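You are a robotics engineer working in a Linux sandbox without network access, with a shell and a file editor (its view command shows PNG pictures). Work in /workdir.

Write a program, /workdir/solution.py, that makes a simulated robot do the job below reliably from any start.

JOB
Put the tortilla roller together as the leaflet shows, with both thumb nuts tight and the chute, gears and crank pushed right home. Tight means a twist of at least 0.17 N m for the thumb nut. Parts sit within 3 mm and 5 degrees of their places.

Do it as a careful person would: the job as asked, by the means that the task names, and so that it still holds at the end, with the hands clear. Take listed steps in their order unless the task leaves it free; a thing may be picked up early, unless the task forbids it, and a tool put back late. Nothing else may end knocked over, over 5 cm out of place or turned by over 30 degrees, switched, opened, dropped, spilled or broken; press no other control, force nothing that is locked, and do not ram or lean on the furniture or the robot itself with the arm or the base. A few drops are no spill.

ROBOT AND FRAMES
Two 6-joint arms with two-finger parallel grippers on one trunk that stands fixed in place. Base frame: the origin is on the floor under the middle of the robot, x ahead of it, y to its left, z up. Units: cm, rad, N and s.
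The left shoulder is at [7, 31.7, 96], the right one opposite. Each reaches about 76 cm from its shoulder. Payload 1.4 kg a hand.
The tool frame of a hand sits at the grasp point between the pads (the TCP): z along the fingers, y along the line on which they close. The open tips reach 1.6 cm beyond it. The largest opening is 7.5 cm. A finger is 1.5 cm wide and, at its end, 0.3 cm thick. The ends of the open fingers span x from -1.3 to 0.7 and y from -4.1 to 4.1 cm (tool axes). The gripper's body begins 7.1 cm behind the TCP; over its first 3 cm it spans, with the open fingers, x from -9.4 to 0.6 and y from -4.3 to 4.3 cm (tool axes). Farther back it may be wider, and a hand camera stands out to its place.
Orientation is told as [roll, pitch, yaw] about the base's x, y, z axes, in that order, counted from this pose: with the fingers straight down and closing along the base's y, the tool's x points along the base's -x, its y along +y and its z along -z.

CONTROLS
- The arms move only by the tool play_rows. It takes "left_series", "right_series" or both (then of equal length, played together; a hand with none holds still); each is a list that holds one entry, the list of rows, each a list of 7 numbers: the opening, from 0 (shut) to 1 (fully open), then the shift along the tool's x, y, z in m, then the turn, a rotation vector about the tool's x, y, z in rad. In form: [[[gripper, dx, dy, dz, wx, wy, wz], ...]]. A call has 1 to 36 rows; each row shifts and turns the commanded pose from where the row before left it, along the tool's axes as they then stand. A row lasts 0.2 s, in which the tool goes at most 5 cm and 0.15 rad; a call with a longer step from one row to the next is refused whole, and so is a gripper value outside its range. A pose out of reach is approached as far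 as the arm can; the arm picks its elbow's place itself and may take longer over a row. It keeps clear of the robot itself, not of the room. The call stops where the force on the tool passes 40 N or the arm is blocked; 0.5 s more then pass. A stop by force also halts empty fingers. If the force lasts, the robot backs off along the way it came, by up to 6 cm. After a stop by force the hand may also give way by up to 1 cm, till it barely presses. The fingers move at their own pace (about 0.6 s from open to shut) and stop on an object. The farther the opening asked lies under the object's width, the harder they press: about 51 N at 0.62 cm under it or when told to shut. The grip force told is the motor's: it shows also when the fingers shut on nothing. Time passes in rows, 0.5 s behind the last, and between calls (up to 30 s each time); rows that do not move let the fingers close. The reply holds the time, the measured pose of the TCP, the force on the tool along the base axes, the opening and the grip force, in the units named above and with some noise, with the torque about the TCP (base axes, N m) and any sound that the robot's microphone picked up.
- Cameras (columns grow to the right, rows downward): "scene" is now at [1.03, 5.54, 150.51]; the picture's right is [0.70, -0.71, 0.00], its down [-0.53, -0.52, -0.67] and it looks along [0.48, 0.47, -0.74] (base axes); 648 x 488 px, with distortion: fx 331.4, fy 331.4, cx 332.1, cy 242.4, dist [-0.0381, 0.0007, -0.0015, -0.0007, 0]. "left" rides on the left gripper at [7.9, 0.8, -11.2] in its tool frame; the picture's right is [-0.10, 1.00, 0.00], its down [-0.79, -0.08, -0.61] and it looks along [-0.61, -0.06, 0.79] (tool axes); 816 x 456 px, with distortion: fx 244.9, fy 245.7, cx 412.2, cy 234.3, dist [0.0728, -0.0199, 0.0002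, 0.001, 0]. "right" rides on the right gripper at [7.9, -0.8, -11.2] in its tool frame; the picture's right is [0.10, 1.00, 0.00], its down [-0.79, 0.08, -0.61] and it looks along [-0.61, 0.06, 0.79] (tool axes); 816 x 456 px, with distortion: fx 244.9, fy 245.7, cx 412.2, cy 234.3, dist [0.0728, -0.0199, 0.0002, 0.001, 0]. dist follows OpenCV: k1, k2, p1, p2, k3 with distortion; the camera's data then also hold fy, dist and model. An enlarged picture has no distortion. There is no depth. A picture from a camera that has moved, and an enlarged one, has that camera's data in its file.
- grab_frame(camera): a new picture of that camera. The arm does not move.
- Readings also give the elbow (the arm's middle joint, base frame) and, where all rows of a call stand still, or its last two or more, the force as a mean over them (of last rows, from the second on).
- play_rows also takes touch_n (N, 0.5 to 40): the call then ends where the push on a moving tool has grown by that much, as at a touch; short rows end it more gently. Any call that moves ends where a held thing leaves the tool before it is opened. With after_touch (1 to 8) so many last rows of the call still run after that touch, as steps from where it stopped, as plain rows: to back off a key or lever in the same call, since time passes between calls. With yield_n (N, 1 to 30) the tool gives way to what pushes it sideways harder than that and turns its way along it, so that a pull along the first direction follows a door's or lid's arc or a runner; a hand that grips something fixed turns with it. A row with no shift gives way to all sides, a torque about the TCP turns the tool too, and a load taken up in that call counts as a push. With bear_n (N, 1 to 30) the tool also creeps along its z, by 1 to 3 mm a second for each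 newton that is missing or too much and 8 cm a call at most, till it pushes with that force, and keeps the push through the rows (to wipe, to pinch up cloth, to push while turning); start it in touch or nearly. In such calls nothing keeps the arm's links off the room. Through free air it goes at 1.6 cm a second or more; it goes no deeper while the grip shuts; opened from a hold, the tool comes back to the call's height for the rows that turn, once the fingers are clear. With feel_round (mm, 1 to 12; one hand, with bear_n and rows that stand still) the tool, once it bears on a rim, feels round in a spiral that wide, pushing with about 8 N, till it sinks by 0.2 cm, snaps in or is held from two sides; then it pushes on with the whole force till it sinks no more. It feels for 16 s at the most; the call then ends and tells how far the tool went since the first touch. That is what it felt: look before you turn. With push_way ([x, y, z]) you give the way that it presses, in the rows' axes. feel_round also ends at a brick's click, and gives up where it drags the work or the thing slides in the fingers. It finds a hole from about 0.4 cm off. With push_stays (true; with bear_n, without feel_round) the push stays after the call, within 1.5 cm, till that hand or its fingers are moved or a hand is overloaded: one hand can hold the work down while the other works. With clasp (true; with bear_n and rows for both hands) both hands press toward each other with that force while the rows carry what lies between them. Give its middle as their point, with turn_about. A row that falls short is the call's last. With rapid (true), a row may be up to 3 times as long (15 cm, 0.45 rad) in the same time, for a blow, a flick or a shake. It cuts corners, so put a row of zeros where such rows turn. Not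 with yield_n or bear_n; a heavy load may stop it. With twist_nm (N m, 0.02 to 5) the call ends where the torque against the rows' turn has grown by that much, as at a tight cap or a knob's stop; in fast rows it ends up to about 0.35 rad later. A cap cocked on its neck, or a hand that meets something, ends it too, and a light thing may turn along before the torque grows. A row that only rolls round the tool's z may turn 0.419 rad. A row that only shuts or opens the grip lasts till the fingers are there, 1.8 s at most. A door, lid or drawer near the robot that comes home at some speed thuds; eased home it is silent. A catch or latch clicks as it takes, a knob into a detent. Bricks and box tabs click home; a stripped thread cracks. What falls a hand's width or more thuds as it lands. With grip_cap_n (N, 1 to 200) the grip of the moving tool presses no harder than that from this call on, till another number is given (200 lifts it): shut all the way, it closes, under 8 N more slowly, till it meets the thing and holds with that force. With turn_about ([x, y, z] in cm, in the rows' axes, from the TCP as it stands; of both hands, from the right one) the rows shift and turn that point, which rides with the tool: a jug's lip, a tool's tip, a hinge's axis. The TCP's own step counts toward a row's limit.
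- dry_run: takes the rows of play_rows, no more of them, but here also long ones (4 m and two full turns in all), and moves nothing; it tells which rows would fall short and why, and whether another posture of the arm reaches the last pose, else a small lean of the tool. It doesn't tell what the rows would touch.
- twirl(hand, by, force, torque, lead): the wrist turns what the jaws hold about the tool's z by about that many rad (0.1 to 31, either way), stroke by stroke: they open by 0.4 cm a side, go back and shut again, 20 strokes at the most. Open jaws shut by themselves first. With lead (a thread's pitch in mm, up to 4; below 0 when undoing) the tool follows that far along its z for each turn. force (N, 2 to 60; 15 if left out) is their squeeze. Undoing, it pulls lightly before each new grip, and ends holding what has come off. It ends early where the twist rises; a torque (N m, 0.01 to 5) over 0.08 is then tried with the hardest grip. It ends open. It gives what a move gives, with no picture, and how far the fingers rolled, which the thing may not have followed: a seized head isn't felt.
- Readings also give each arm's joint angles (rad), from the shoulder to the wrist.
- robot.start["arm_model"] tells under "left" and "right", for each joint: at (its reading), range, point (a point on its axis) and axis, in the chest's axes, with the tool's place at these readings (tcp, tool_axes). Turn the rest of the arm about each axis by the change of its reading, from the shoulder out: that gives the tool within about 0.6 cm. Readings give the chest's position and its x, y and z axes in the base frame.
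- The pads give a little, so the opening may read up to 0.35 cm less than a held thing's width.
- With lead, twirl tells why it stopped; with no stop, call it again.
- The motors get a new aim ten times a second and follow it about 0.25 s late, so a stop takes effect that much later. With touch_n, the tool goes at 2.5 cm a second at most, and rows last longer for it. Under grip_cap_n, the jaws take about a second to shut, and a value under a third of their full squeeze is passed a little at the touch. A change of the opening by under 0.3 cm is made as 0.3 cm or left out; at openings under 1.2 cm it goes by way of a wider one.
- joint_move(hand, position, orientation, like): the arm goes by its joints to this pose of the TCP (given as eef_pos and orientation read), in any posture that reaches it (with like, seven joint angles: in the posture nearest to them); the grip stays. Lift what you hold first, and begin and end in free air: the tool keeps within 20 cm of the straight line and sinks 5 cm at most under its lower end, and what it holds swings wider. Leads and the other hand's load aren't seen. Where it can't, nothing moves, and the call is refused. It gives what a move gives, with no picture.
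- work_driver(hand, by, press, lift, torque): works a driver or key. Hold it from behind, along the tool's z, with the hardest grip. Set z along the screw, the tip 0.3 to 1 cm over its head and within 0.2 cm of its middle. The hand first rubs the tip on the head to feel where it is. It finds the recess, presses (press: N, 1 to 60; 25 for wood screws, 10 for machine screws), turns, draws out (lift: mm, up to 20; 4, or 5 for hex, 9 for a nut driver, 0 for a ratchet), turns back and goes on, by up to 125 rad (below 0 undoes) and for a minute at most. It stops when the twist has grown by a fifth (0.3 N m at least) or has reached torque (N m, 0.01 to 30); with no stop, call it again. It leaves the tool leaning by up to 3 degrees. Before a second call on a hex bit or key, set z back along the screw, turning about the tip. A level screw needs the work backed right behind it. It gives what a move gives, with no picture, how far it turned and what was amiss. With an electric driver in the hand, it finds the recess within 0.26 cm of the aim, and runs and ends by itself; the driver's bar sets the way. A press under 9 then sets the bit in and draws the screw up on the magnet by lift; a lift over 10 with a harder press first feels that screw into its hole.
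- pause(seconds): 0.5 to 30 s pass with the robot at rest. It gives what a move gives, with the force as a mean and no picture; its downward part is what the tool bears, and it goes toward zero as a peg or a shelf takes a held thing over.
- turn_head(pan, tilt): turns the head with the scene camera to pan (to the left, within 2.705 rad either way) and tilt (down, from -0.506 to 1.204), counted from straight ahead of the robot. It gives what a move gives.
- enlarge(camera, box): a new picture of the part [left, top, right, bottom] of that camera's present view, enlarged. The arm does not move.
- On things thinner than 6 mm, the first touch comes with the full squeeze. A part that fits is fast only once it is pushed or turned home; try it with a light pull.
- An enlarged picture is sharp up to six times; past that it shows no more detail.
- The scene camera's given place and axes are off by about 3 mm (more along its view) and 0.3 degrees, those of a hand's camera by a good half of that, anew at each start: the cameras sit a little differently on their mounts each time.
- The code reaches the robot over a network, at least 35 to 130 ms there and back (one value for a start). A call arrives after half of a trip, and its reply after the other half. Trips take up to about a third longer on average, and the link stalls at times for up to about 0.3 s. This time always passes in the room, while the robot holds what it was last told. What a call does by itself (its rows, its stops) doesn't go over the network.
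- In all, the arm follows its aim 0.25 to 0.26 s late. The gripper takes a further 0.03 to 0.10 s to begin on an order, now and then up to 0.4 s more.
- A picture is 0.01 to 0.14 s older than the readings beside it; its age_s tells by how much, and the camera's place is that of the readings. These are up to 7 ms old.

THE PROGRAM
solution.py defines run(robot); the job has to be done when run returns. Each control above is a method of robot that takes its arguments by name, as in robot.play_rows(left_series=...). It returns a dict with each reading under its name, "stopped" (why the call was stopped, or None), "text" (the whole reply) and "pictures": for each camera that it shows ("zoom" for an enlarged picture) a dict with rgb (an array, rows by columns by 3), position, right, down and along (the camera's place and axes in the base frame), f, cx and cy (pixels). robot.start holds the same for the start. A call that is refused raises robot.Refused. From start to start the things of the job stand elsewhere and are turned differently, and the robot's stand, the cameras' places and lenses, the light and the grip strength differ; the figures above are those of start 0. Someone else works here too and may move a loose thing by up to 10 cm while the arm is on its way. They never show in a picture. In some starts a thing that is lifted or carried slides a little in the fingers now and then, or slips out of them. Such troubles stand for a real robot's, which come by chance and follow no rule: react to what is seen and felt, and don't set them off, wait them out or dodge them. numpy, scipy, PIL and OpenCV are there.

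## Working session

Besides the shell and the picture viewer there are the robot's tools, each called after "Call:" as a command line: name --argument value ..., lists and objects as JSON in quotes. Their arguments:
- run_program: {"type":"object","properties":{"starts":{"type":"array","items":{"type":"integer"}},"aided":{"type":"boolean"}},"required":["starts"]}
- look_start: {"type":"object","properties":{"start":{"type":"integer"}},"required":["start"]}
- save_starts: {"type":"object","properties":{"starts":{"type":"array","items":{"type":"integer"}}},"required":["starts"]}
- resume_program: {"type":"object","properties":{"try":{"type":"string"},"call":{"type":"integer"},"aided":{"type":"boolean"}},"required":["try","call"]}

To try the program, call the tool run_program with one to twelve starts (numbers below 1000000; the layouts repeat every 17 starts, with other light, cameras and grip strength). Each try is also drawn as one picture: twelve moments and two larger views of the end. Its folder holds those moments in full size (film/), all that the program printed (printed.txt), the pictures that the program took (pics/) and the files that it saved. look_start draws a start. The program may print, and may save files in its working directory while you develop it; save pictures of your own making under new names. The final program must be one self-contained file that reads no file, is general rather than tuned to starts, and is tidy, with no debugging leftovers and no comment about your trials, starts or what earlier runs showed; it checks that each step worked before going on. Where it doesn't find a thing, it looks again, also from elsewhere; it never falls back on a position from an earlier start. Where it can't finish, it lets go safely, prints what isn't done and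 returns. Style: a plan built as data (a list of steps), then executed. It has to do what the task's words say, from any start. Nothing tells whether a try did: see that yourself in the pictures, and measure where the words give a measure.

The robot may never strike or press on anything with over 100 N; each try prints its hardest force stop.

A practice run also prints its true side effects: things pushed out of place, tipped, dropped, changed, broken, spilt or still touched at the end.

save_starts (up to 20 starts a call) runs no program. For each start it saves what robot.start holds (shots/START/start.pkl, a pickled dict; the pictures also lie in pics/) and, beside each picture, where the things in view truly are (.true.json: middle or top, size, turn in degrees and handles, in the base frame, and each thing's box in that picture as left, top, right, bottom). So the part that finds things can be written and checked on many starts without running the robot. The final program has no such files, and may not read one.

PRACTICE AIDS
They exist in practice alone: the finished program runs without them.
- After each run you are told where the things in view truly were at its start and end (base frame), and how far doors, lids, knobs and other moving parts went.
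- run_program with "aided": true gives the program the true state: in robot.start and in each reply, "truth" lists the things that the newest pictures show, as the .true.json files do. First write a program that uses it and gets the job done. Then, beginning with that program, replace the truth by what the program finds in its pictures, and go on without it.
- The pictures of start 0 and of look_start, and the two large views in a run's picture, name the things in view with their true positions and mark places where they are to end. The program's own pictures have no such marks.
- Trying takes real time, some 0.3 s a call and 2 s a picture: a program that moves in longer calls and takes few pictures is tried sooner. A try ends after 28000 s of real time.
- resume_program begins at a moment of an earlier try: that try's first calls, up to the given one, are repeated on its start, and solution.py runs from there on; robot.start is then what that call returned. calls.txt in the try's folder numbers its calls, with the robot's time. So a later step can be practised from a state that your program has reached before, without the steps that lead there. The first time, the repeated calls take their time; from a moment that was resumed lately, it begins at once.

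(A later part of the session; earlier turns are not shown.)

```bash
cd /workdir; cat src/a_geometry.py src/b_shape.py
```

```text
import cv2
import numpy as np
from scipy.sparse.csgraph import dijkstra
from scipy.spatial.transform import Rotation

# ---------------------------------------------------------------- geometry (cm, rad)

DEG = np.pi / 180
X, Y, Z = np.eye(3)


def rigid(R=None, p=(0, 0, 0)):
    M = np.eye(4)
    if R is not None:
        M[:3, :3] = R
    M[:3, 3] = p
    return M


def shift(x=0.0, y=0.0, z=0.0):
    return rigid(None, (x, y, z))


def rotation(vector):
    return cv2.Rodrigues(np.array(vector, float))[0]


def turn(axis, angle, about=(0, 0, 0)):
    R = rotation(np.multiply(axis, angle))
    return rigid(R, about - R @ about)


def turn_of(M):
    return Rotation.from_matrix(M[:3, :3]).as_rotvec()


def inverse(M):
    return rigid(M[:3, :3].T, -M[:3, :3].T @ M[:3, 3])


def moved(M, points):
    return np.asarray(points, float) @ M[:3, :3].T + M[:3, 3]


def norm(v):
    return float(np.linalg.norm(v))


def unit(v):
    return np.asarray(v, float) / max(norm(v), 1e-12)


def wrap(angle, period=2 * np.pi):
    return (angle + period / 2) % period - period / 2


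def nudge(twist, pivot=(0, 0, 0)):
    """The motion that turns by twist[3:] about the pivot and shifts by twist[:3]."""
    R = rotation(twist[3:])
    return rigid(R, pivot - R @ pivot + twist[:3])


def gap(A, B):
    """The twist about A's origin that takes pose A to pose B."""
    return np.concatenate([B[:3, 3] - A[:3, 3], turn_of(B @ inverse(A))])


def between(A, B, share):
    return nudge(gap(A, B) * share, A[:3, 3]) @ A


def heading(M):
    return np.arctan2(M[1, 0], M[0, 0])


def corners(low, high):
    return np.array([[x, y, z] for x in (low[0], high[0]) for y in (low[1], high[1]) for z in (low[2], high[2])])


# ---------------------------------------------------------------- shapes

ALONG_X = rigid(np.array([Y, Z, X]).T)


def circle(radius, count=32, centre=(0, 0), start=0.0, sweep=None):
    angles = start + (np.arange(count) * 2 * np.pi / count if sweep is None else np.linspace(0, sweep, count))
    return np.stack([np.cos(angles), np.sin(angles)], 1) * np.reshape(radius, (-1, 1)) + centre


def rectangle(x0, x1, y0, y1):
    return np.array([[x0, y0], [x1, y0], [x1, y1], [x0, y1]], float)


def level(outline, z):
    return np.column_stack([outline, np.full(len(outline), z)])


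def loft(rings, bores=(), at=np.eye(4), creases=True, paint=None):
    """A solid through counter-clockwise rings, listed from below; each bore is a list of rings too."""
    points, faces, lids = [], [], ([], [])
    for k, stack in enumerate([rings, *bores]):
        loops = []
        for ring in stack:
            loops.append(list(range(len(points), len(points) + len(ring))))
            points += list(ring[::-1] if k else ring)
        for low, high in zip(loops, loops[1:]):
            faces += [[[low[i - 1], low[i], high[i], high[i - 1]]] for i in range(len(low))]
        lids[0].append(loops[0][::-1])
        lids[1].append(loops[-1])
    return moved(at, points), faces + list(lids), creases, paint


def prism(outline, low, high, holes=(), **more):
    return loft([level(outline, low), level(outline, high)], [[level(h, low), level(h, high)] for h in holes], **more)


def lathe(profile, count=32, centre=(0, 0), **more):
    return loft([level(circle(r, count, centre), z) for r, z in profile], **more)


def block(low, high, **more):
    return prism(rectangle(low[0], high[0], low[1], high[1]), low[2], high[2], **more)


class Shape:
    """The faces and edges of a rigid thing, as a camera would see them."""

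    def __init__(self, *solids, paint='any'):
        self.paints = tuple(dict.fromkeys(solid[3] or paint for solid in solids))
        sides, creased, painted, count, face = [], [], [], 0, 0
        for points, faces, creases, own_paint in solids:
            for loops in faces:
                sides += [(count + loop[i - 1], count + loop[i], face) for loop in loops for i in range(len(loop))]
                creased.append(creases)
                painted.append(self.paints.index(own_paint or paint))
                face += 1
            count += len(points)
        self.points = np.vstack([solid[0] for solid in solids])
        self.low, self.high = self.points.min(0), self.points.max(0)
        self.sides = np.array(sides)
        self.first = np.searchsorted(self.sides[:, 2], np.arange(face))
        normals = np.add.reduceat(np.cross(self.points[self.sides[:, 0]], self.points[self.sides[:, 1]]), self.first)
        self.normals = normals / np.maximum(np.linalg.norm(normals, axis=1, keepdims=True), 1e-12)
        owner = {(a, b): f for a, b, f in sides}
        self.edges = np.array([(a, b, f, owner[b, a]) for a, b, f in sides if a < b])
        bend = (self.normals[self.edges[:, 2]] * self.normals[self.edges[:, 3]]).sum(1)
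        self.sharp = (bend < np.cos(26 * DEG)) & np.array(creased)[self.edges[:, 2]]
        self.painted = np.array(painted)[self.edges[:, 2]]

    def seen_from(self, M):
        """Corners, face normals and face offsets in the camera's axes; an offset under 0 faces the camera."""
        points, normals = moved(M, self.points), self.normals @ M[:3, :3].T
        return points, normals, (normals * points[self.sides[self.first, 0]]).sum(1)

    def hides(self, M, spots):
        """Which of these spots (camera axes) lie behind the shape."""
        points, normals, offsets = self.seen_from(M)
        hidden = np.zeros(len(spots), bool)
        front = (offsets < -1e-6) & (np.minimum.reduceat(points[self.sides[:, 0], 2], self.first) > 0.3)
        if not front.any():
            return hidden
        flat = (points[:, :2] / np.maximum(points[:, 2:], 0.3)).astype(np.float32)
        rays = spots / spots[:, 2:]
        sides = self.sides[front[self.sides[:, 2]]]
        a, b = flat[sides[:, 0]], flat[sides[:, 1]]
        near = np.flatnonzero(((rays[:, :2] > a.min(0)) & (rays[:, :2] < a.max(0))).all(1))
        u, v = rays[near, :1].astype(np.float32), rays[near, 1:2].astype(np.float32)
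        rise = b[:, 1] - a[:, 1]
        slope = (b[:, 0] - a[:, 0]) / np.where(rise == 0, 1, rise)
        crossed = ((a[:, 1] > v) != (b[:, 1] > v)) & (u < a[:, 0] + (v - a[:, 1]) * slope)
        inside = np.logical_xor.reduceat(crossed, np.searchsorted(sides[:, 2], np.flatnonzero(front)), axis=1)
        depth = offsets[front] / np.minimum(rays[near] @ normals[front].T, -1e-9)
        hidden[near] = (inside & (depth < spots[near, 2:] - 0.04)).any(1)
        return hidden

    def edge_spots(self, M, view, most):
        """Evenly spread spots on the edges in view: the edge and the share along it, for each."""
        points, _, offsets = self.seen_from(M)
        one, other = offsets[self.edges[:, 2]] < 0, offsets[self.edges[:, 3]] < 0
        ahead = (points[self.edges[:, :2], 2] > 1).all(1)
        chosen = np.flatnonzero(((one != other) | (one & self.sharp)) & ahead)
        if not len(chosen):
            return chosen, np.zeros(0)
        a, b = points[self.edges[chosen, 0]], points[self.edges[chosen, 1]]
        lengths = np.minimum(np.linalg.norm(view.pixels(b) - view.pixels(a), axis=1), 2500) + 1e-9
        ends = np.cumsum(lengths)
        marks = np.arange(1, ends[-1], 2.5)
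        which = np.searchsorted(ends, marks)
        share = 1 - (ends[which] - marks) / lengths[which]
        keep = np.flatnonzero(view.shows(view.pixels(a[which] + (b - a)[which] * share[:, None]), 4))
        if len(keep) > most:
            keep = keep[np.linspace(0, len(keep) - 1, most).astype(int)]
        return chosen[which[keep]], share[keep]

    def on_edges(self, edges, share):
        a, b = self.points[self.edges[edges, 0]], self.points[self.edges[edges, 1]]
        return a + (b - a) * share[:, None], b - a


# ---------------------------------------------------------------- solids to keep clear of

def box(low, high, at=np.eye(4)):
    low, high = np.array(low, float), np.array(high, float)
    return at @ shift(*(low + high) / 2), (high - low) / 2, False


def rod(radius, low, high, centre=(0, 0), at=np.eye(4)):
    return at @ shift(*centre, (low + high) / 2), np.array([radius, radius, (high - low) / 2]), True


def placed(solids, pose):
    return [(pose @ M, half, is_round) for M, half, is_round in solids]


def skin(solids, step=1.2):
    """Points all over the surface of the solids."""
    points = []
    for M, half, is_round in solids:
        marks = [np.linspace(-h, h, int(2 * h / step) + 2) for h in half]
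        if is_round:
            ring = circle(half[0], 4 * int(half[0] / step + 2))
            own = np.vstack([level(ring, z) for z in marks[2]])
        else:
            own = np.stack(np.meshgrid(*marks), -1).reshape(-1, 3)
            own = own[(np.abs(own) > half - 1e-6).any(1)]
        points.append(moved(M, own))
    return np.vstack(points)


class Obstacles:
    def __init__(self, solids):
        poses = np.array([solid[0] for solid in solids])
        self.axes, self.centres = poses[:, :3, :3], poses[:, :3, 3]
        self.halves = np.array([solid[1] for solid in solids])
        self.round = np.array([solid[2] for solid in solids])
        self.spans = np.einsum('mij,mj->mi', np.abs(self.axes), self.halves)

    def distance(self, points, far):
        """How far each point lies from the nearest solid (below 0: inside), up to `far`."""
        flat = np.ascontiguousarray(points.reshape(-1, 3).T)
        least = np.full(flat.shape[1], far)
        low, high = flat.min(1) - far, flat.max(1) + far
        for k in np.flatnonzero(((self.centres + self.spans > low) & (self.centres - self.spans < high)).all(1)):
            own = np.abs(self.axes[k].T @ flat - (self.centres[k] @ self.axes[k])[:, None])
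            if self.round[k]:
                own[0], own[1] = np.hypot(own[0], own[1]), 0
            own -= self.halves[k][:, None]
            least = np.minimum(least, np.sqrt((np.maximum(own, 0) ** 2).sum(0)) + np.minimum(own.max(0), 0))
        return least.reshape(points.shape[:-1])
```

```bash
cd /workdir; cat src/c_models.py
```

```text
# ---------------------------------------------------------------- the machine and its parts
# The machine's axes: origin on the table between the studs, x to the crank's side, y to the back, z up.

TABLE = 74.0
BASE_TOP, AXLE_HEIGHT, WALL_TOP, STUD_TOP = 1.27, 9.56, 11.3, 13.5
STUD_X, AXLE_Y, ROD_Y = 7.7, 2.1, 5.42
FINGER_END = 1.55


def mirrored(half):
    half = np.array(half, float)
    return np.vstack([half, half[::-1] * [-1, 1]])


def spins(axis, count):
    return [turn(axis, 2 * np.pi * k / count) for k in range(count)]


def frame_shape():
    wall = mirrored([(7.19, BASE_TOP), (6.41, 10.86), (6.0, WALL_TOP), (AXLE_Y + 0.79, WALL_TOP), (AXLE_Y + 0.635, 10.9),
                     *circle(0.635, 9, (AXLE_Y, 9.59), 0, -np.pi), (AXLE_Y - 0.635, 10.9), (AXLE_Y - 0.79, WALL_TOP)])
    window = np.vstack([circle(1.63, 9, (k * 2.12, 4.66), -k * np.pi / 2, np.pi) for k in (1, -1)])
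    bends = [(8.21, 9.2), (-8.21, 9.2), (-8.21, -9.2), (8.21, -9.2)]
    rings = [level(np.vstack([circle(radius, 4, centre, k * np.pi / 2, np.pi / 2) for k, centre in enumerate(bends)]), z)
             for radius, z in ((0.19, 0.08), (0.27, 0.27), (0.27, 1.0), (0.19, 1.19), (0.02, BASE_TOP))]
    solids = [loft(rings, creases=False), block((-6.9, 6.15, BASE_TOP), (6.9, 6.75, 2.5))]
    for k in (-1, 1):
        solids += [prism(wall, k * STUD_X - 0.8, k * STUD_X + 0.8, [window], at=ALONG_X),
                   lathe([(0.4, -6.9), (0.4, 6.9)], 16, (k * ROD_Y, 10.1), at=ALONG_X, paint='any'),
                   lathe([(0.3, WALL_TOP), (0.3, 13.35), (0.2, STUD_TOP)], 16, (k * STUD_X, 0), creases=False, paint='any')]
        solids += [lathe([(0.54, BASE_TOP), (0.38, 1.47)], 16, (k * 6.0, y), creases=False) for y in (-8.45, 8.45)]
    return Shape(*solids, paint='green')


def frame_solids():
    solids = [box((-8.5, -9.5, 0), (8.5, 9.5, BASE_TOP)), box((-6.9, 6.15, 0), (6.9, 6.75, 2.5))]
    for k in (-1, 1):
        x = k * STUD_X
        solids += [box((x - 0.8, -7.19, 0), (x + 0.8, 7.19, 5)), box((x - 0.8, -6.9, 5), (x + 0.8, 6.9, 8.9)),
                   box((x - 0.8, -6.55, 8.9), (x + 0.8, 6.55, WALL_TOP)),
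                   rod(0.4, -6.9, 6.9, (k * ROD_Y, 10.1), ALONG_X), rod(0.3, WALL_TOP, STUD_TOP, (x, 0))]
    return solids


def grips(point, closing, approach, width, depths, tilts=range(-70, 71, 10), cost=0.0):
    """Ways to pinch a point: (the tool's pose, the width held, how poor a hold it is)."""
    found = []
    for depth in depths:
        for tilt in tilts:
            z = rotation(np.multiply(closing, tilt * DEG)) @ approach
            for y in (np.array(closing, float), np.negative(closing)):
                pose = rigid(np.array([np.cross(y, z), y, z]).T, point) @ shift(0.35 * depth - 0.06, 0, depth - FINGER_END)
                found.append((pose, width, cost + 0.5 * (max(depths) - depth)))
    return found


def all_round(ways, turns):
    return [(M @ pose, width, cost) for M in turns for pose, width, cost in ways]


class Kind:
    """A kind of part: its looks, its bulk, how it can be held and can lie, and which turns leave it the same."""

    def __init__(self, name, shape, solids, ways, rests, alike=(np.eye(4),), axle=None):
        self.name, self.shape, self.solids, self.alike, self.axle = name, shape, solids, list(alike), axle
        self.skin = skin(solids)
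        self.middle, self.size = (shape.low + shape.high) / 2, (shape.high - shape.low).max()
        self.grips, self.widths, self.costs = (np.array(column) for column in zip(*ways))
        self.rests = [shift(z=-moved(M, self.skin)[:, 2].min()) @ M @ shift(*-self.middle * [1, 1, 0]) for M in rests]


FULL_TURN = range(0, 360, 10)
UPRIGHT = np.eye(4)


def chute():
    wall = np.array([(-7.25, 0), (7.25, 0), (7.25, 5.8), (5.25, 5.8), (-7.25, 1.8)])
    slide = np.array([(-7.25, 0), (7.25, 5.0), (7.25, 5.3), (-7.25, 0.3)])
    shape = Shape(prism(wall, 6.4, 6.7, at=ALONG_X), prism(wall, -6.7, -6.4, at=ALONG_X),
                  prism(slide, -6.4, 6.4, at=ALONG_X, paint='any'), paint='green')
    slope = shift(0, -7.25, 0) @ turn(X, np.arctan2(5, 14.5))
    solids, ways = [box((-6.4, 0.1, 0), (6.4, 15.3, 0.28), slope)], []
    for x in (-6.55, 6.55):
        solids += [box((x - 0.15, 0.55, 0), (x + 0.15, 13.7, 1.6), slope), box((x - 0.15, -7.25, 0), (x + 0.15, 0, 1.8)),
                   box((x - 0.15, -1, 0), (x + 0.15, 7.25, 3.8)), box((x - 0.15, 5.25, 3.8), (x + 0.15, 7.25, 5.8))]
        for y in (-4, -2.5, -1):
            ways += grips((x, y, 3.55 + 0.33 * y), X, -Z, 0.3, (0.55, 0.3), cost=-0.1 * y)
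    return Kind('chute', shape, solids, ways, [UPRIGHT])


def roller(name, right_end, square_right):
    square = rectangle(-0.425, 0.425, -0.425, 0.425)
    solids = [lathe([(1.87, -6.7), (2.0, -6.57), (2.0, 6.57), (1.87, 6.7)], 48, at=ALONG_X),
              lathe([(0.6, -8.6), (0.6, -6.7)], 24, at=ALONG_X), prism(square, -10.6, -8.6, at=ALONG_X),
              lathe([(0.6, 6.7), (0.6, 8.65 if square_right else right_end)], 24, at=ALONG_X)]
    if square_right:
        solids.append(prism(square, 8.65, right_end, at=ALONG_X))
    bulk = [rod(2.0, -6.7, 6.7, at=ALONG_X), rod(0.55, -10.6, right_end, at=ALONG_X)]
    ways = all_round(grips((0, 0, 0), Y, -Z, 4.0, (1.0, 0.6), range(-50, 51, 10)), spins(X, 36))
    return Kind(name, Shape(*solids), bulk, ways, [UPRIGHT], spins(X, 36), X)


def bar():
    pegs = [((-0.8, y - 0.6, 0), (0.8, y + 0.6, 1)) for y in (-AXLE_Y, AXLE_Y)]
    shape = Shape(prism(rectangle(-0.9, 0.9, -4, 4), 1, 2, [circle(0.34, 20)]),
                  *[block(*peg, paint='brass') for peg in pegs], paint='green')
    solids = [box((-0.9, -4, 1), (0.9, 4, 2))] + [box(*peg) for peg in pegs]
    ways = [way for y in (-1.5, 1.5) for way in grips((0, y, 1.55), X, -Z, 1.8, (0.5, 0.3, 0.1), FULL_TURN)]
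    ways += all_round(grips((0, 0, 1.5), Z, X, 1.0, (0.6,), cost=1), spins(Z, 2))
    return Kind('bar', shape, solids, ways, [UPRIGHT, turn(Y, np.pi / 2), turn(Y, np.pi)], spins(Z, 2))


def nut():
    shape = Shape(prism(circle(1.13), 0.45, 1.6, [circle(0.315, 16)]), lathe([(0.82, 0), (0.82, 0.45)]), paint='brass')
    ways = all_round(grips((0, 0, 1.05), Y, -Z, 2.3, (0.6, 0.4), range(-175, 180, 5)), spins(Z, 24)[:12])
    return Kind('nut', shape, [rod(1.15, 0, 1.6)], ways, [UPRIGHT, turn(X, np.pi), turn(X, np.pi / 2)], spins(Z, 24), Z)


def gear():
    angles = (np.arange(28)[:, None] + 0.14 + np.array([-0.37, -0.14, 0.14, 0.37])).ravel() * 2 * np.pi / 28
    teeth = np.stack([np.cos(angles), np.sin(angles)], 1) * np.tile([1.94, 2.24, 2.24, 1.94], 28)[:, None]
    shape = Shape(prism(teeth, -0.8, 0.8, [rectangle(-0.46, 0.46, -0.46, 0.46)], at=ALONG_X), paint='brass')
    ways = grips((0, 0, 1.4), X, -Z, 1.6, (0.6,), (0,)) + grips((0, 0, 0), Y, -Z, 4.0, (0.6,), range(-90, 91, 10), 3)
    alike = [M @ flip for M in spins(X, 4) for flip in spins(Z, 2)]
    return Kind('gear', shape, [rod(2.0, -0.8, 0.8, at=ALONG_X)], all_round(ways, spins(X, 48)),
                [UPRIGHT, turn(Y, np.pi / 2)], alike, X)


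def crank():
    end = (0, -6.6)
    shape = Shape(prism(circle(1.09), 0, 2.2, [rectangle(-0.455, 0.455, -0.455, 0.455)], at=ALONG_X),
                  block((0.2, -0.69, -5.75), (1.2, 0.69, -0.85)), lathe([(1.07, 0.2), (1.07, 1.2)], 32, end, at=ALONG_X),
                  lathe([(0.9, 1.2), (1.09, 1.8), (1.09, 6.0), (0.78, 6.6)], 32, end, at=ALONG_X, paint='brass'), paint='green')
    solids = [rod(1.1, 0, 2.2, at=ALONG_X), box((0.2, -0.7, -6.6), (1.2, 0.7, 0)), rod(1.1, 0.2, 6.6, end, ALONG_X)]
    ways = grips((0.7, 0, -2.4), X, Y, 1.0, (0.8,), FULL_TURN) + grips((0.7, 0, -3.4), X, Y, 1.0, (0.8,), FULL_TURN, 0.2)
    return Kind('crank', shape, solids, ways, [turn(X, np.pi / 2), turn(X, -np.pi / 2)])


def hopper():
    plate = mirrored([(4.3, 2.5), (4.3, 0), (4.92, 0), (4.92, 1.2), (5.88, 1.2), (5.88, 0), (6.4, 0), (6.4, 3), (3.04, 3), (5.35, 7.8)])
    wall = np.array([(2.48, 2.5), (2.8, 2.5), (5.35, 7.8), (5.03, 7.8)])
    lean = shift(0, 2.64, 2.5) @ turn(X, -np.arctan2(2.55, 5.3))
    shape = Shape(*[solid for M in spins(Z, 2) for solid in (prism(plate, 6.1, 6.4, at=M @ ALONG_X), prism(wall, -6.1, 6.1, at=M @ ALONG_X))])
    half = [box((-6.4, -0.15, 0), (6.4, 0.15, 5.9), lean), box((6.1, -4, 2.5), (6.4, 4, 5.5)), box((6.1, -5, 5.5), (6.4, 5, 7.8)),
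            box((6.1, -6.4, 0), (6.4, -4.3, 3)), box((6.1, 4.3, 0), (6.4, 6.4, 3))]
    ways = all_round(grips((0, 0, 4.9), Y, -Z, 0.3, (1.0,), range(-60, 61, 10)), [lean]) + grips((6.25, 0, 6.8), X, -Z, 0.3, (1.0,), cost=0.3)
    return Kind('hopper', shape, [solid for M in spins(Z, 2) for solid in placed(half, M)], all_round(ways, spins(Z, 2)),
                [UPRIGHT], spins(Z, 2))


FRAME, FRAME_SOLIDS = frame_shape(), frame_solids()
CHUTE, BAR, NUT, GEAR, CRANK, HOPPER = chute(), bar(), nut(), gear(), crank(), hopper()
PLAIN, FORMING = roller('plain roller', 10.0, False), roller('forming roller', 11.0, True)


# ---------------------------------------------------------------- the hand, in the tool's axes

FINGER = np.array([(-6.5, -7.6, 0.45, 2.5), (-5.0, -6.3, 0.39, 2.1), (-1.1, -3.05, 0.11, 0.67), (FINGER_END, -0.5, 0.0, 0.27)])
FINGER_EDGE = 0.6


def hand_shape(opening, with_body=True):
    """FINGER's rows give, from base to tip: z, the x of the sloping edge, the set-back of the pad and the thickness."""
    fingers = [loft([level(rectangle(x, FINGER_EDGE, *sorted(k * (opening / 2 + back + np.array([0, thick])))), z)
                     for z, x, back, thick in FINGER[0 if with_body else 1:]]) for k in (-1, 1)]
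    return Shape(*fingers, *[block((-9.4, -6.5, -9.5), (0.7, 6.5, -6.5))] * with_body)


def hand_balls():
    """Balls that fill the shut hand: x, y, z, radius, and the way each goes as the hand opens."""
    balls = []
    for z in (1.42, 0.95, 0.35, -0.35, -1.1, -2.0, -3.0, -4.2, -5.5, -6.7):
        x, back, thick = (np.interp(z, FINGER[:, 0], FINGER[:, k]) for k in (1, 2, 3))
        radius = thick / 2
        across = np.linspace(x + radius, FINGER_EDGE - radius, int((FINGER_EDGE - x) / (0.45 + 1.2 * radius)) + 1)
        balls += [(u, k * (back + radius), z, radius, k) for u in across for k in (-1, 1)]
    balls += [(x, y, -8.3, 1.6, 0) for x in (-8.2, -5.7, -3.1, -0.6) for y in (-3.2, -1.1, 1.1, 3.2)]
    balls += [(-4.44, 0, -12, 3.5, 0), (-4.44, 0, -15, 3.5, 0), (-8.2, 0, -10.5, 2.3, 0), (8.5, 0, -12.2, 2.8, 0)]
    return np.array(balls + [(x, 0, -12.6, 1.6, 0) for x in (0, 2, 4, 6)])


HAND = hand_balls()
```

```bash
cd /workdir; cat src/d_vision.py src/f_room.py
```

```text
# ---------------------------------------------------------------- fitting shapes to pictures

def camera_pose(picture):
    u, _, v = np.linalg.svd(np.array([picture['right'], picture['down'], picture['along']], float).T)
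    return rigid(u @ v, picture['position'])


def behind_balls(spots, centres, radii):
    """Which spots the balls hide from the origin."""
    ranges = np.linalg.norm(spots, axis=1, keepdims=True)
    along = spots / ranges @ centres.T
    return (((centres ** 2).sum(1) - along ** 2 < radii ** 2) & (along < ranges) & (along > 0)).any(1)


class View:
    """A picture without distortion, its camera's pose, and the (shape, pose) pairs and balls that may block it."""

    def __init__(self, picture, pose=None, blocked_by=()):
        self.pose = camera_pose(picture) if pose is None else pose
        self.blocked_by, self.balls = list(blocked_by), None
        self.focal = np.array([picture['f'], picture.get('fy', picture['f'])], float)
        self.centre = np.array([picture['cx'], picture['cy']], float)
        rgb = np.ascontiguousarray(picture['rgb'])
        if 'dist' in picture:
            K = np.array([[self.focal[0], 0, self.centre[0]], [0, self.focal[1], self.centre[1]], [0, 0, 1]])
            maps = cv2.initUndistortRectifyMap(K, np.array(picture['dist'], float), None, K, rgb.shape[1::-1], cv2.CV_32FC1)
            rgb = cv2.remap(rgb, *maps, cv2.INTER_CUBIC, borderMode=cv2.BORDER_REPLICATE)
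        self.rgb = rgb
        self.size = np.array(rgb.shape[1::-1])
        self.smooth = cv2.GaussianBlur(rgb.astype(np.float32), (0, 0), 0.7)
        opponents = np.float32([[0.5, 0.5, 0.5], [1.3, -1.3, 0], [0.6, 0.6, -1.2]])
        self.tones = cv2.transform(np.sqrt(self.smooth + 8) * 22, opponents)
        self.slopes, self.paints = {}, {}

    def paint(self, name):
        """How far each pixel has this paint's colour, from 0 to 1."""
        if name not in self.paints:
            red, green, blue = cv2.split(cv2.GaussianBlur(self.smooth, (0, 0), 0.7) + 4)
            if name == 'green':
                share = ((green - red) / (green + red) - 0.05) / 0.07
            elif name == 'brass':
                share = ((red - blue) / (red + blue) - 0.25) / 0.12
            else:
                share = np.ones_like(red)
            self.paints[name] = np.clip(share, 0, 1)
        return self.paints[name]

    def pixels(self, spots):
        return spots[..., :2] / np.maximum(spots[..., 2:], 0.1) * self.focal + self.centre

    def project(self, points):
        return self.pixels(moved(inverse(self.pose), points))

    def on_plane(self, pixels, height):
        flat = (np.asarray(pixels, float) - self.centre) / self.focal
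        rays = np.concatenate([flat, np.ones_like(flat[..., :1])], -1) @ self.pose[:3, :3].T
        return self.pose[:3, 3] + rays * (height - self.pose[2, 3]) / rays[..., 2:]

    def shows(self, pixels, border=0):
        return ((pixels >= border) & (pixels <= self.size - 1 - border)).all(-1)

    def edge_maps(self, step, paint):
        """How clearly an edge of this paint runs through each pixel, for eight directions, at one pixel in `step`."""
        if (step, paint) not in self.slopes:
            small, painted = (cv2.resize(image, None, fx=1 / step, fy=1 / step, interpolation=cv2.INTER_AREA)
                              for image in (self.tones, self.paint(paint)))
            gx, gy = (cv2.Sobel(small, cv2.CV_32F, *way, scale=1 / 8) for way in ((1, 0), (0, 1)))
            xx, yy, xy = (gx * gx).sum(2), (gy * gy).sum(2), (gx * gy).sum(2)
            size = np.sqrt(xx + yy) + 1e-6
            strength = size ** 2 / (size ** 2 + 7 ** 2) * cv2.dilate(painted, np.ones((3, 3), np.uint8))
            maps = [strength * np.maximum(((xx - yy) * np.cos(a) + 2 * xy * np.sin(a)) / size ** 2, 0) ** 3
                    for a in np.arange(8) * np.pi / 4]
            maps = [cv2.GaussianBlur(m, (0, 0), 0.8) - cv2.GaussianBlur(m, (0, 0), 5) for m in np.float32(maps)]
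            self.slopes[step, paint] = np.pad(np.array(maps), ((0, 0), (1, 1), (1, 1)))
        return self.slopes[step, paint]


class Outline:
    """The visible edge spots of a shape in one view, and the picture's edges near them."""

    def __init__(self, shape, pose, view, most=700):
        self.view, self.paints, self.to_camera = view, shape.paints, inverse(view.pose)
        M = self.to_camera @ pose
        edges, share = shape.edge_spots(M, view, most)
        spots = moved(M, shape.on_edges(edges, share)[0])
        clear = ~shape.hides(M, spots)
        for other, place in view.blocked_by:
            clear[clear] = ~other.hides(self.to_camera @ place, spots[clear])
        if view.balls is not None:
            clear &= ~behind_balls(spots, moved(self.to_camera, view.balls[0]), view.balls[1])
        self.edges, self.share = edges[clear], share[clear]
        self.painted = shape.painted[self.edges]
        self.points, ways = shape.on_edges(self.edges, self.share)
        self.pixels = self.at(pose)
        along = view.pixels(moved(M, self.points + ways * 0.01)) - self.pixels
        self.along = along / np.maximum(np.linalg.norm(along, axis=1, keepdims=True), 1e-12)
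        self.across = self.along[:, ::-1] * [1, -1]

    def at(self, pose):
        return self.view.pixels(moved(self.to_camera @ pose, self.points))

    def agreement(self, pixels, step):
        """The mean edge strength under the spots, for a stack of places of them."""
        way = np.round(np.arctan2(self.across[:, 1], self.across[:, 0]) * 8 / np.pi).astype(int) % 8
        cell = np.floor((pixels + 0.5) / step).astype(int) + 1
        total = 0
        for k, paint in enumerate(self.paints):
            maps, own = self.view.edge_maps(step, paint), self.painted == k
            columns, rows = np.clip(cell[..., own, 0], 0, maps.shape[2] - 1), np.clip(cell[..., own, 1], 0, maps.shape[1] - 1)
            total = total + maps[way[own], rows, columns].sum(-1)
        return total / max(len(way), 1)

    def search(self, reach):
        """Finds the strongest few edges across each spot."""
        steps = np.arange(-reach - 2, reach + 3, dtype=np.float32)
        line = self.pixels[:, None] + self.across[:, None] * steps[:, None]
        profile = sum(cv2.remap(self.view.tones, np.float32(line + self.along[:, None] * k), None, cv2.INTER_LINEAR,
                                borderMode=cv2.BORDER_REPLICATE) for k in (-3, -1.5, 0, 1.5, 3)) / 5
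        slope = np.linalg.norm(profile[:, 2:] - profile[:, :-2], axis=2) / 2
        before, here, after = slope[:, :-2], slope[:, 1:-1], slope[:, 2:]
        painted = np.choose(self.painted[:, None], [cv2.remap(self.view.paint(name), np.float32(line), None, cv2.INTER_LINEAR)
                                                    for name in self.paints])
        peaks = np.where((here > before) & (here >= after) & (here > 2.5), here, 0) * np.maximum(painted[:, :-4], painted[:, 4:])
        places = steps[2:-2] + 0.5 * (before - after) / np.minimum(before - 2 * here + after, -1e-6)
        best = np.argsort(-peaks, axis=1)[:, :4]
        peaks = np.take_along_axis(peaks, best, 1)
        self.offsets = np.where(peaks > 0, np.take_along_axis(places, best, 1), 1e3)
        self.strengths = peaks ** 2 / (peaks ** 2 + 7 ** 2) * np.sqrt(peaks / np.maximum(peaks[:, :1], 1e-6))

    def slide(self, pose):
        return ((self.at(pose) - self.pixels) * self.across).sum(1)

    def pull(self, slide, blur):
        """How far each spot should slide to meet its edge, and how surely."""
        apart = self.offsets - slide[:, None]
        likely = self.strengths * np.exp(-0.5 * (apart / blur) ** 2)
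        total = likely.sum(1) + 1e-9
        return (likely * apart).sum(1) / total, total / (total + 0.1)


def leeway(pose, shifts, turns, axes=None):
    """The twists (columns, one sigma each) by which a pose may be wrong, along the given axes."""
    axes = np.eye(3) if axes is None else axes[:3, :3]
    return np.block([[axes * np.broadcast_to(shifts, 3), np.zeros((3, 3))],
                     [np.zeros((3, 3)), axes * np.broadcast_to(turns, 3)]])


class Fit:
    """The pose of a shape that best meets the edges in the views, starting from a guess."""

    def __init__(self, shape, guess, views, doubt, reach=None, pivot=None, most=700):
        self.shape, self.guess, self.views, self.doubt, self.most = shape, guess, views, doubt, most
        self.pivot = moved(guess, (shape.low + shape.high) / 2) if pivot is None else pivot
        self.state, self.firmness = np.zeros(doubt.shape[1]), np.eye(doubt.shape[1])
        self.match, self.count = 0.0, 0
        if reach is None:
            scale = max(view.focal[0] / norm(view.pose[:3, 3] - self.pivot) for view in views)
            reach = 3 * scale * max(np.linalg.norm(doubt[:3], 2), np.linalg.norm(doubt[3:], 2) * norm(shape.high - shape.low) / 4)
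        for step, needed, span in ((8, 70, 200), (4, 24, 70), (2, 7, 16)):
            if reach > needed:
                self.sweep(min(reach, span), step)
                reach = 2.5 * step
        for span, blurs in ((10, (5, 4, 3)), (6, (2.5, 2, 1.5)), (3, (1.2, 1, 0.8))):
            if span <= max(reach, 3) * 2:
                self.settle(span, blurs)
        self.pose = self.pose_at(self.state)
        self.spread = doubt @ np.linalg.inv(self.firmness) @ doubt.T

    def pose_at(self, state):
        return nudge(self.doubt @ state, self.pivot) @ self.guess

    def outlines(self, most):
        found = [Outline(self.shape, self.pose_at(self.state), view, most) for view in self.views]
        return [outline for outline in found if len(outline.points) >= 8]

    def nudged(self):
        return [self.pose_at(self.state + step) for step in np.eye(len(self.state)) * 1e-3]

    def sweep(self, reach, step):
        """Tries the three ways in which the doubt moves the outline most, on a grid."""
        outlines = self.outlines(250)
        if not outlines:
            return
        rates = [np.stack([o.at(pose) - o.pixels for pose in self.nudged()], -1) * 1e3 for o in outlines]
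        stacked = np.concatenate(rates).reshape(-1, len(self.state))
        _, sizes, ways = np.linalg.svd(stacked, full_matrices=False)
        sizes = sizes[:3] / np.sqrt(len(stacked) / 2)
        spans = [np.arange(-n, n + 1) * step / size for size in sizes for n in [int(min(reach, 3.5 * size) / step)]]
        grid = np.stack(np.meshgrid(*spans), -1).reshape(-1, len(spans))
        states = grid[(grid ** 2).sum(1) < 14] @ ways[:len(spans)]
        score = sum(o.agreement(o.pixels + np.einsum('nak,gk->gna', rate, states, optimize=True), step) * len(o.points)
                    for o, rate in zip(outlines, rates))
        self.state = self.state + states[np.argmax(score * np.exp(-0.02 * ((states + self.state) ** 2).sum(1)))]

    def settle(self, span, blurs):
        outlines = self.outlines(self.most)
        self.count = sum(len(o.points) for o in outlines)
        if not outlines:
            return
        for outline in outlines:
            outline.search(span)
        rates = np.concatenate([np.stack([o.slide(pose) for pose in self.nudged()], 1) * 1e3 for o in outlines])
        worth = np.concatenate([np.full(len(o.points), min(0.4, 120 / len(o.points))) for o in outlines])
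        for blur in np.repeat(blurs, 3):
            pose = self.pose_at(self.state)
            pull, sure = (np.concatenate(x) for x in zip(*(o.pull(o.slide(pose), blur) for o in outlines)))
            weighted = rates.T * sure * worth / max(blur / 2, 0.6) ** 2
            self.firmness = weighted @ rates + np.eye(len(self.state))
            self.state = self.state + 1.3 * np.linalg.solve(self.firmness, weighted @ pull - self.state)
        self.match = float(sure.mean())


# ---------------------------------------------------------------- the room, and ways through it

class Trouble(Exception):
    """Something went otherwise than planned."""


class Part:
    def __init__(self, kind, pose=None):
        self.kind, self.pose, self.fitted = kind, pose, False

    @property
    def solids(self):
        return placed(self.kind.solids, self.pose)

    @property
    def centre(self):
        return moved(self.pose, self.kind.middle)

    def corners(self, border=0.0):
        return moved(self.pose, corners(self.kind.shape.low - border, self.kind.shape.high + border))


ROBOT_SOLIDS = [box((-20, -41, 0), (16, 41, 89)), rod(8, 89, 160, (-1, 0))]
WORKTOP = [box((-60, -26, -5), (60, 60, -0.3)), box((-80, -80, -74), (-49, 60, 120)), box((54, -60, -74), (90, 60, 18))]
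LEAFLET = [box((-32, 0, 0), (32, 20, 32), shift(0, 16, 0) @ turn(X, -20 * DEG))]


class Room:
    """Where the frame, the parts and the arms are."""

    def __init__(self, link):
        self.link, self.head, self.arms = link, Head(link), [Arm(link, name) for name in SIDES]
        self.frame, self.parts, self.fixtures = None, [], []

    def obstacles(self, arm, without=(), more=()):
        solids = ROBOT_SOLIDS + self.fixtures + list(more)
        if self.frame is not None:
            solids = solids + placed(WORKTOP + LEAFLET + FRAME_SOLIDS, self.frame)
        solids = solids + [solid for part in self.parts if part.pose is not None and part not in without for solid in part.solids]
        return Obstacles(solids + [solid for other in self.arms if arm not in (None, other) for solid in other.solids()])

    def sights(self, without=()):
        return [(part.kind.shape, part.pose) for part in self.parts if part.pose is not None and part not in without]

    def arm_balls(self):
        balls = [arm.balls(arm.angles, arm.opening) for arm in self.arms]
        for arm in self.arms:
            shoulder, elbow = (M[:3, 3] for M in links(arm.side, arm.angles)[1:3])
            balls.append((np.linspace(shoulder, elbow, 6), np.full(6, 5.0)))
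        return np.vstack([centres for centres, _ in balls]), np.concatenate([radii for _, radii in balls]) + 0.25

    def scene(self, points, without=(), least=0.17):
        """A scene picture of these points that knows what stands in the way."""
        view = self.head.look(points, least)
        view.blocked_by, view.balls = self.sights(without), self.arm_balls()
        return view


def clearance(arm, angles, opening, obstacles, load=None, far=2.0):
    """The least gap between the obstacles and the arm with its load (points in the tool's axes), for a stack of angles."""
    centres, radii = arm.balls(angles, opening)
    least = np.minimum(*((obstacles.distance(centres[..., some, :], far + radii[some].max()) - radii[some]).min(-1)
                         for some in (radii < 1.4, radii >= 1.4)))
    if load is not None:
        tools = links(arm.side, angles)[-1]
        points = load @ np.swapaxes(tools[..., :3, :3], -1, -2) + tools[..., None, :3, 3]
        least = np.minimum(least, obstacles.distance(points, far).min(-1))
    return least


def raised(arm, angles, up, back):
    """Joint angles with the hand higher and nearer, and leaning forward as far as the wrist needs it."""
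    outward = np.array([np.cos(angles[0]), np.sin(angles[0]), 0])
    pose = shift(*(up * Z - back * outward)) @ links(arm.side, angles)[-1]
    options = angles_for(arm.side, np.array([turn(np.cross(outward, Z), lean, pose[:3, 3]) @ pose for lean in np.arange(12) * 0.08]))
    return list(options[arm.slack(options) > 0.04][:1])


def route(arm, start, end, opening, obstacles, load=None, gap_wanted=1.8):
    """A short list of joint angles from start to end with free straight ways between them, or None."""
    ends = np.array([start, end])
    room_at_ends = np.minimum(clearance(arm, ends, opening, obstacles, load), gap_wanted)
    centres_at_ends = arm.balls(ends, opening)[0]

    def free(a, b):
        angles = np.linspace(a, b, int(norm((b - a) * JOINT_LEVERS) / 1.2) + 3)
        away = np.linalg.norm(arm.balls(angles, opening)[0][:, None, 0] - centres_at_ends[:, 0], axis=2)
        needed = np.minimum((room_at_ends - 0.1 - 0.3 * np.abs(room_at_ends) + 0.15 * away).min(1), gap_wanted)
        return (clearance(arm, angles, opening, obstacles, load) >= needed).all()

    nodes = [start, end]
    for angles in (start, end, (start + end) / 2):
        for up, back in ((2, 0), (5, 0), (9, 0), (14, 0), (20, 4), (2, 5), (8, 7), (14, 12), (24, 15)):
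            nodes += raised(arm, angles, up, back)
    chance = np.random.default_rng(0)
    for _ in range(3):
        nodes = nodes[:2] + [q for q in nodes[2:] if arm.slack(q) > 0.04 and free(q, q)]
        lengths = np.linalg.norm((np.array(nodes)[:, None] - np.array(nodes)) * JOINT_LEVERS, axis=2) + 3
        proven = np.zeros(lengths.shape, bool)
        for _ in range(150):
            before = dijkstra(lengths, indices=1, return_predecessors=True)[1]
            if before[0] < 0:
                break
            way = [0]
            while way[-1] != 1:
                way.append(before[way[-1]])
            for a, b in zip(way, way[1:]):
                if not proven[a, b] and not free(nodes[a], nodes[b]):
                    lengths[a, b] = lengths[b, a] = np.inf
                    break
                proven[a, b] = proven[b, a] = True
            else:
                return [nodes[k] for k in way]
        nodes += [q + chance.normal(size=6) * [0.25, 0.2, 0.25, 0.3, 0.4, 0.6] for q in nodes[:30]]
    return None
```

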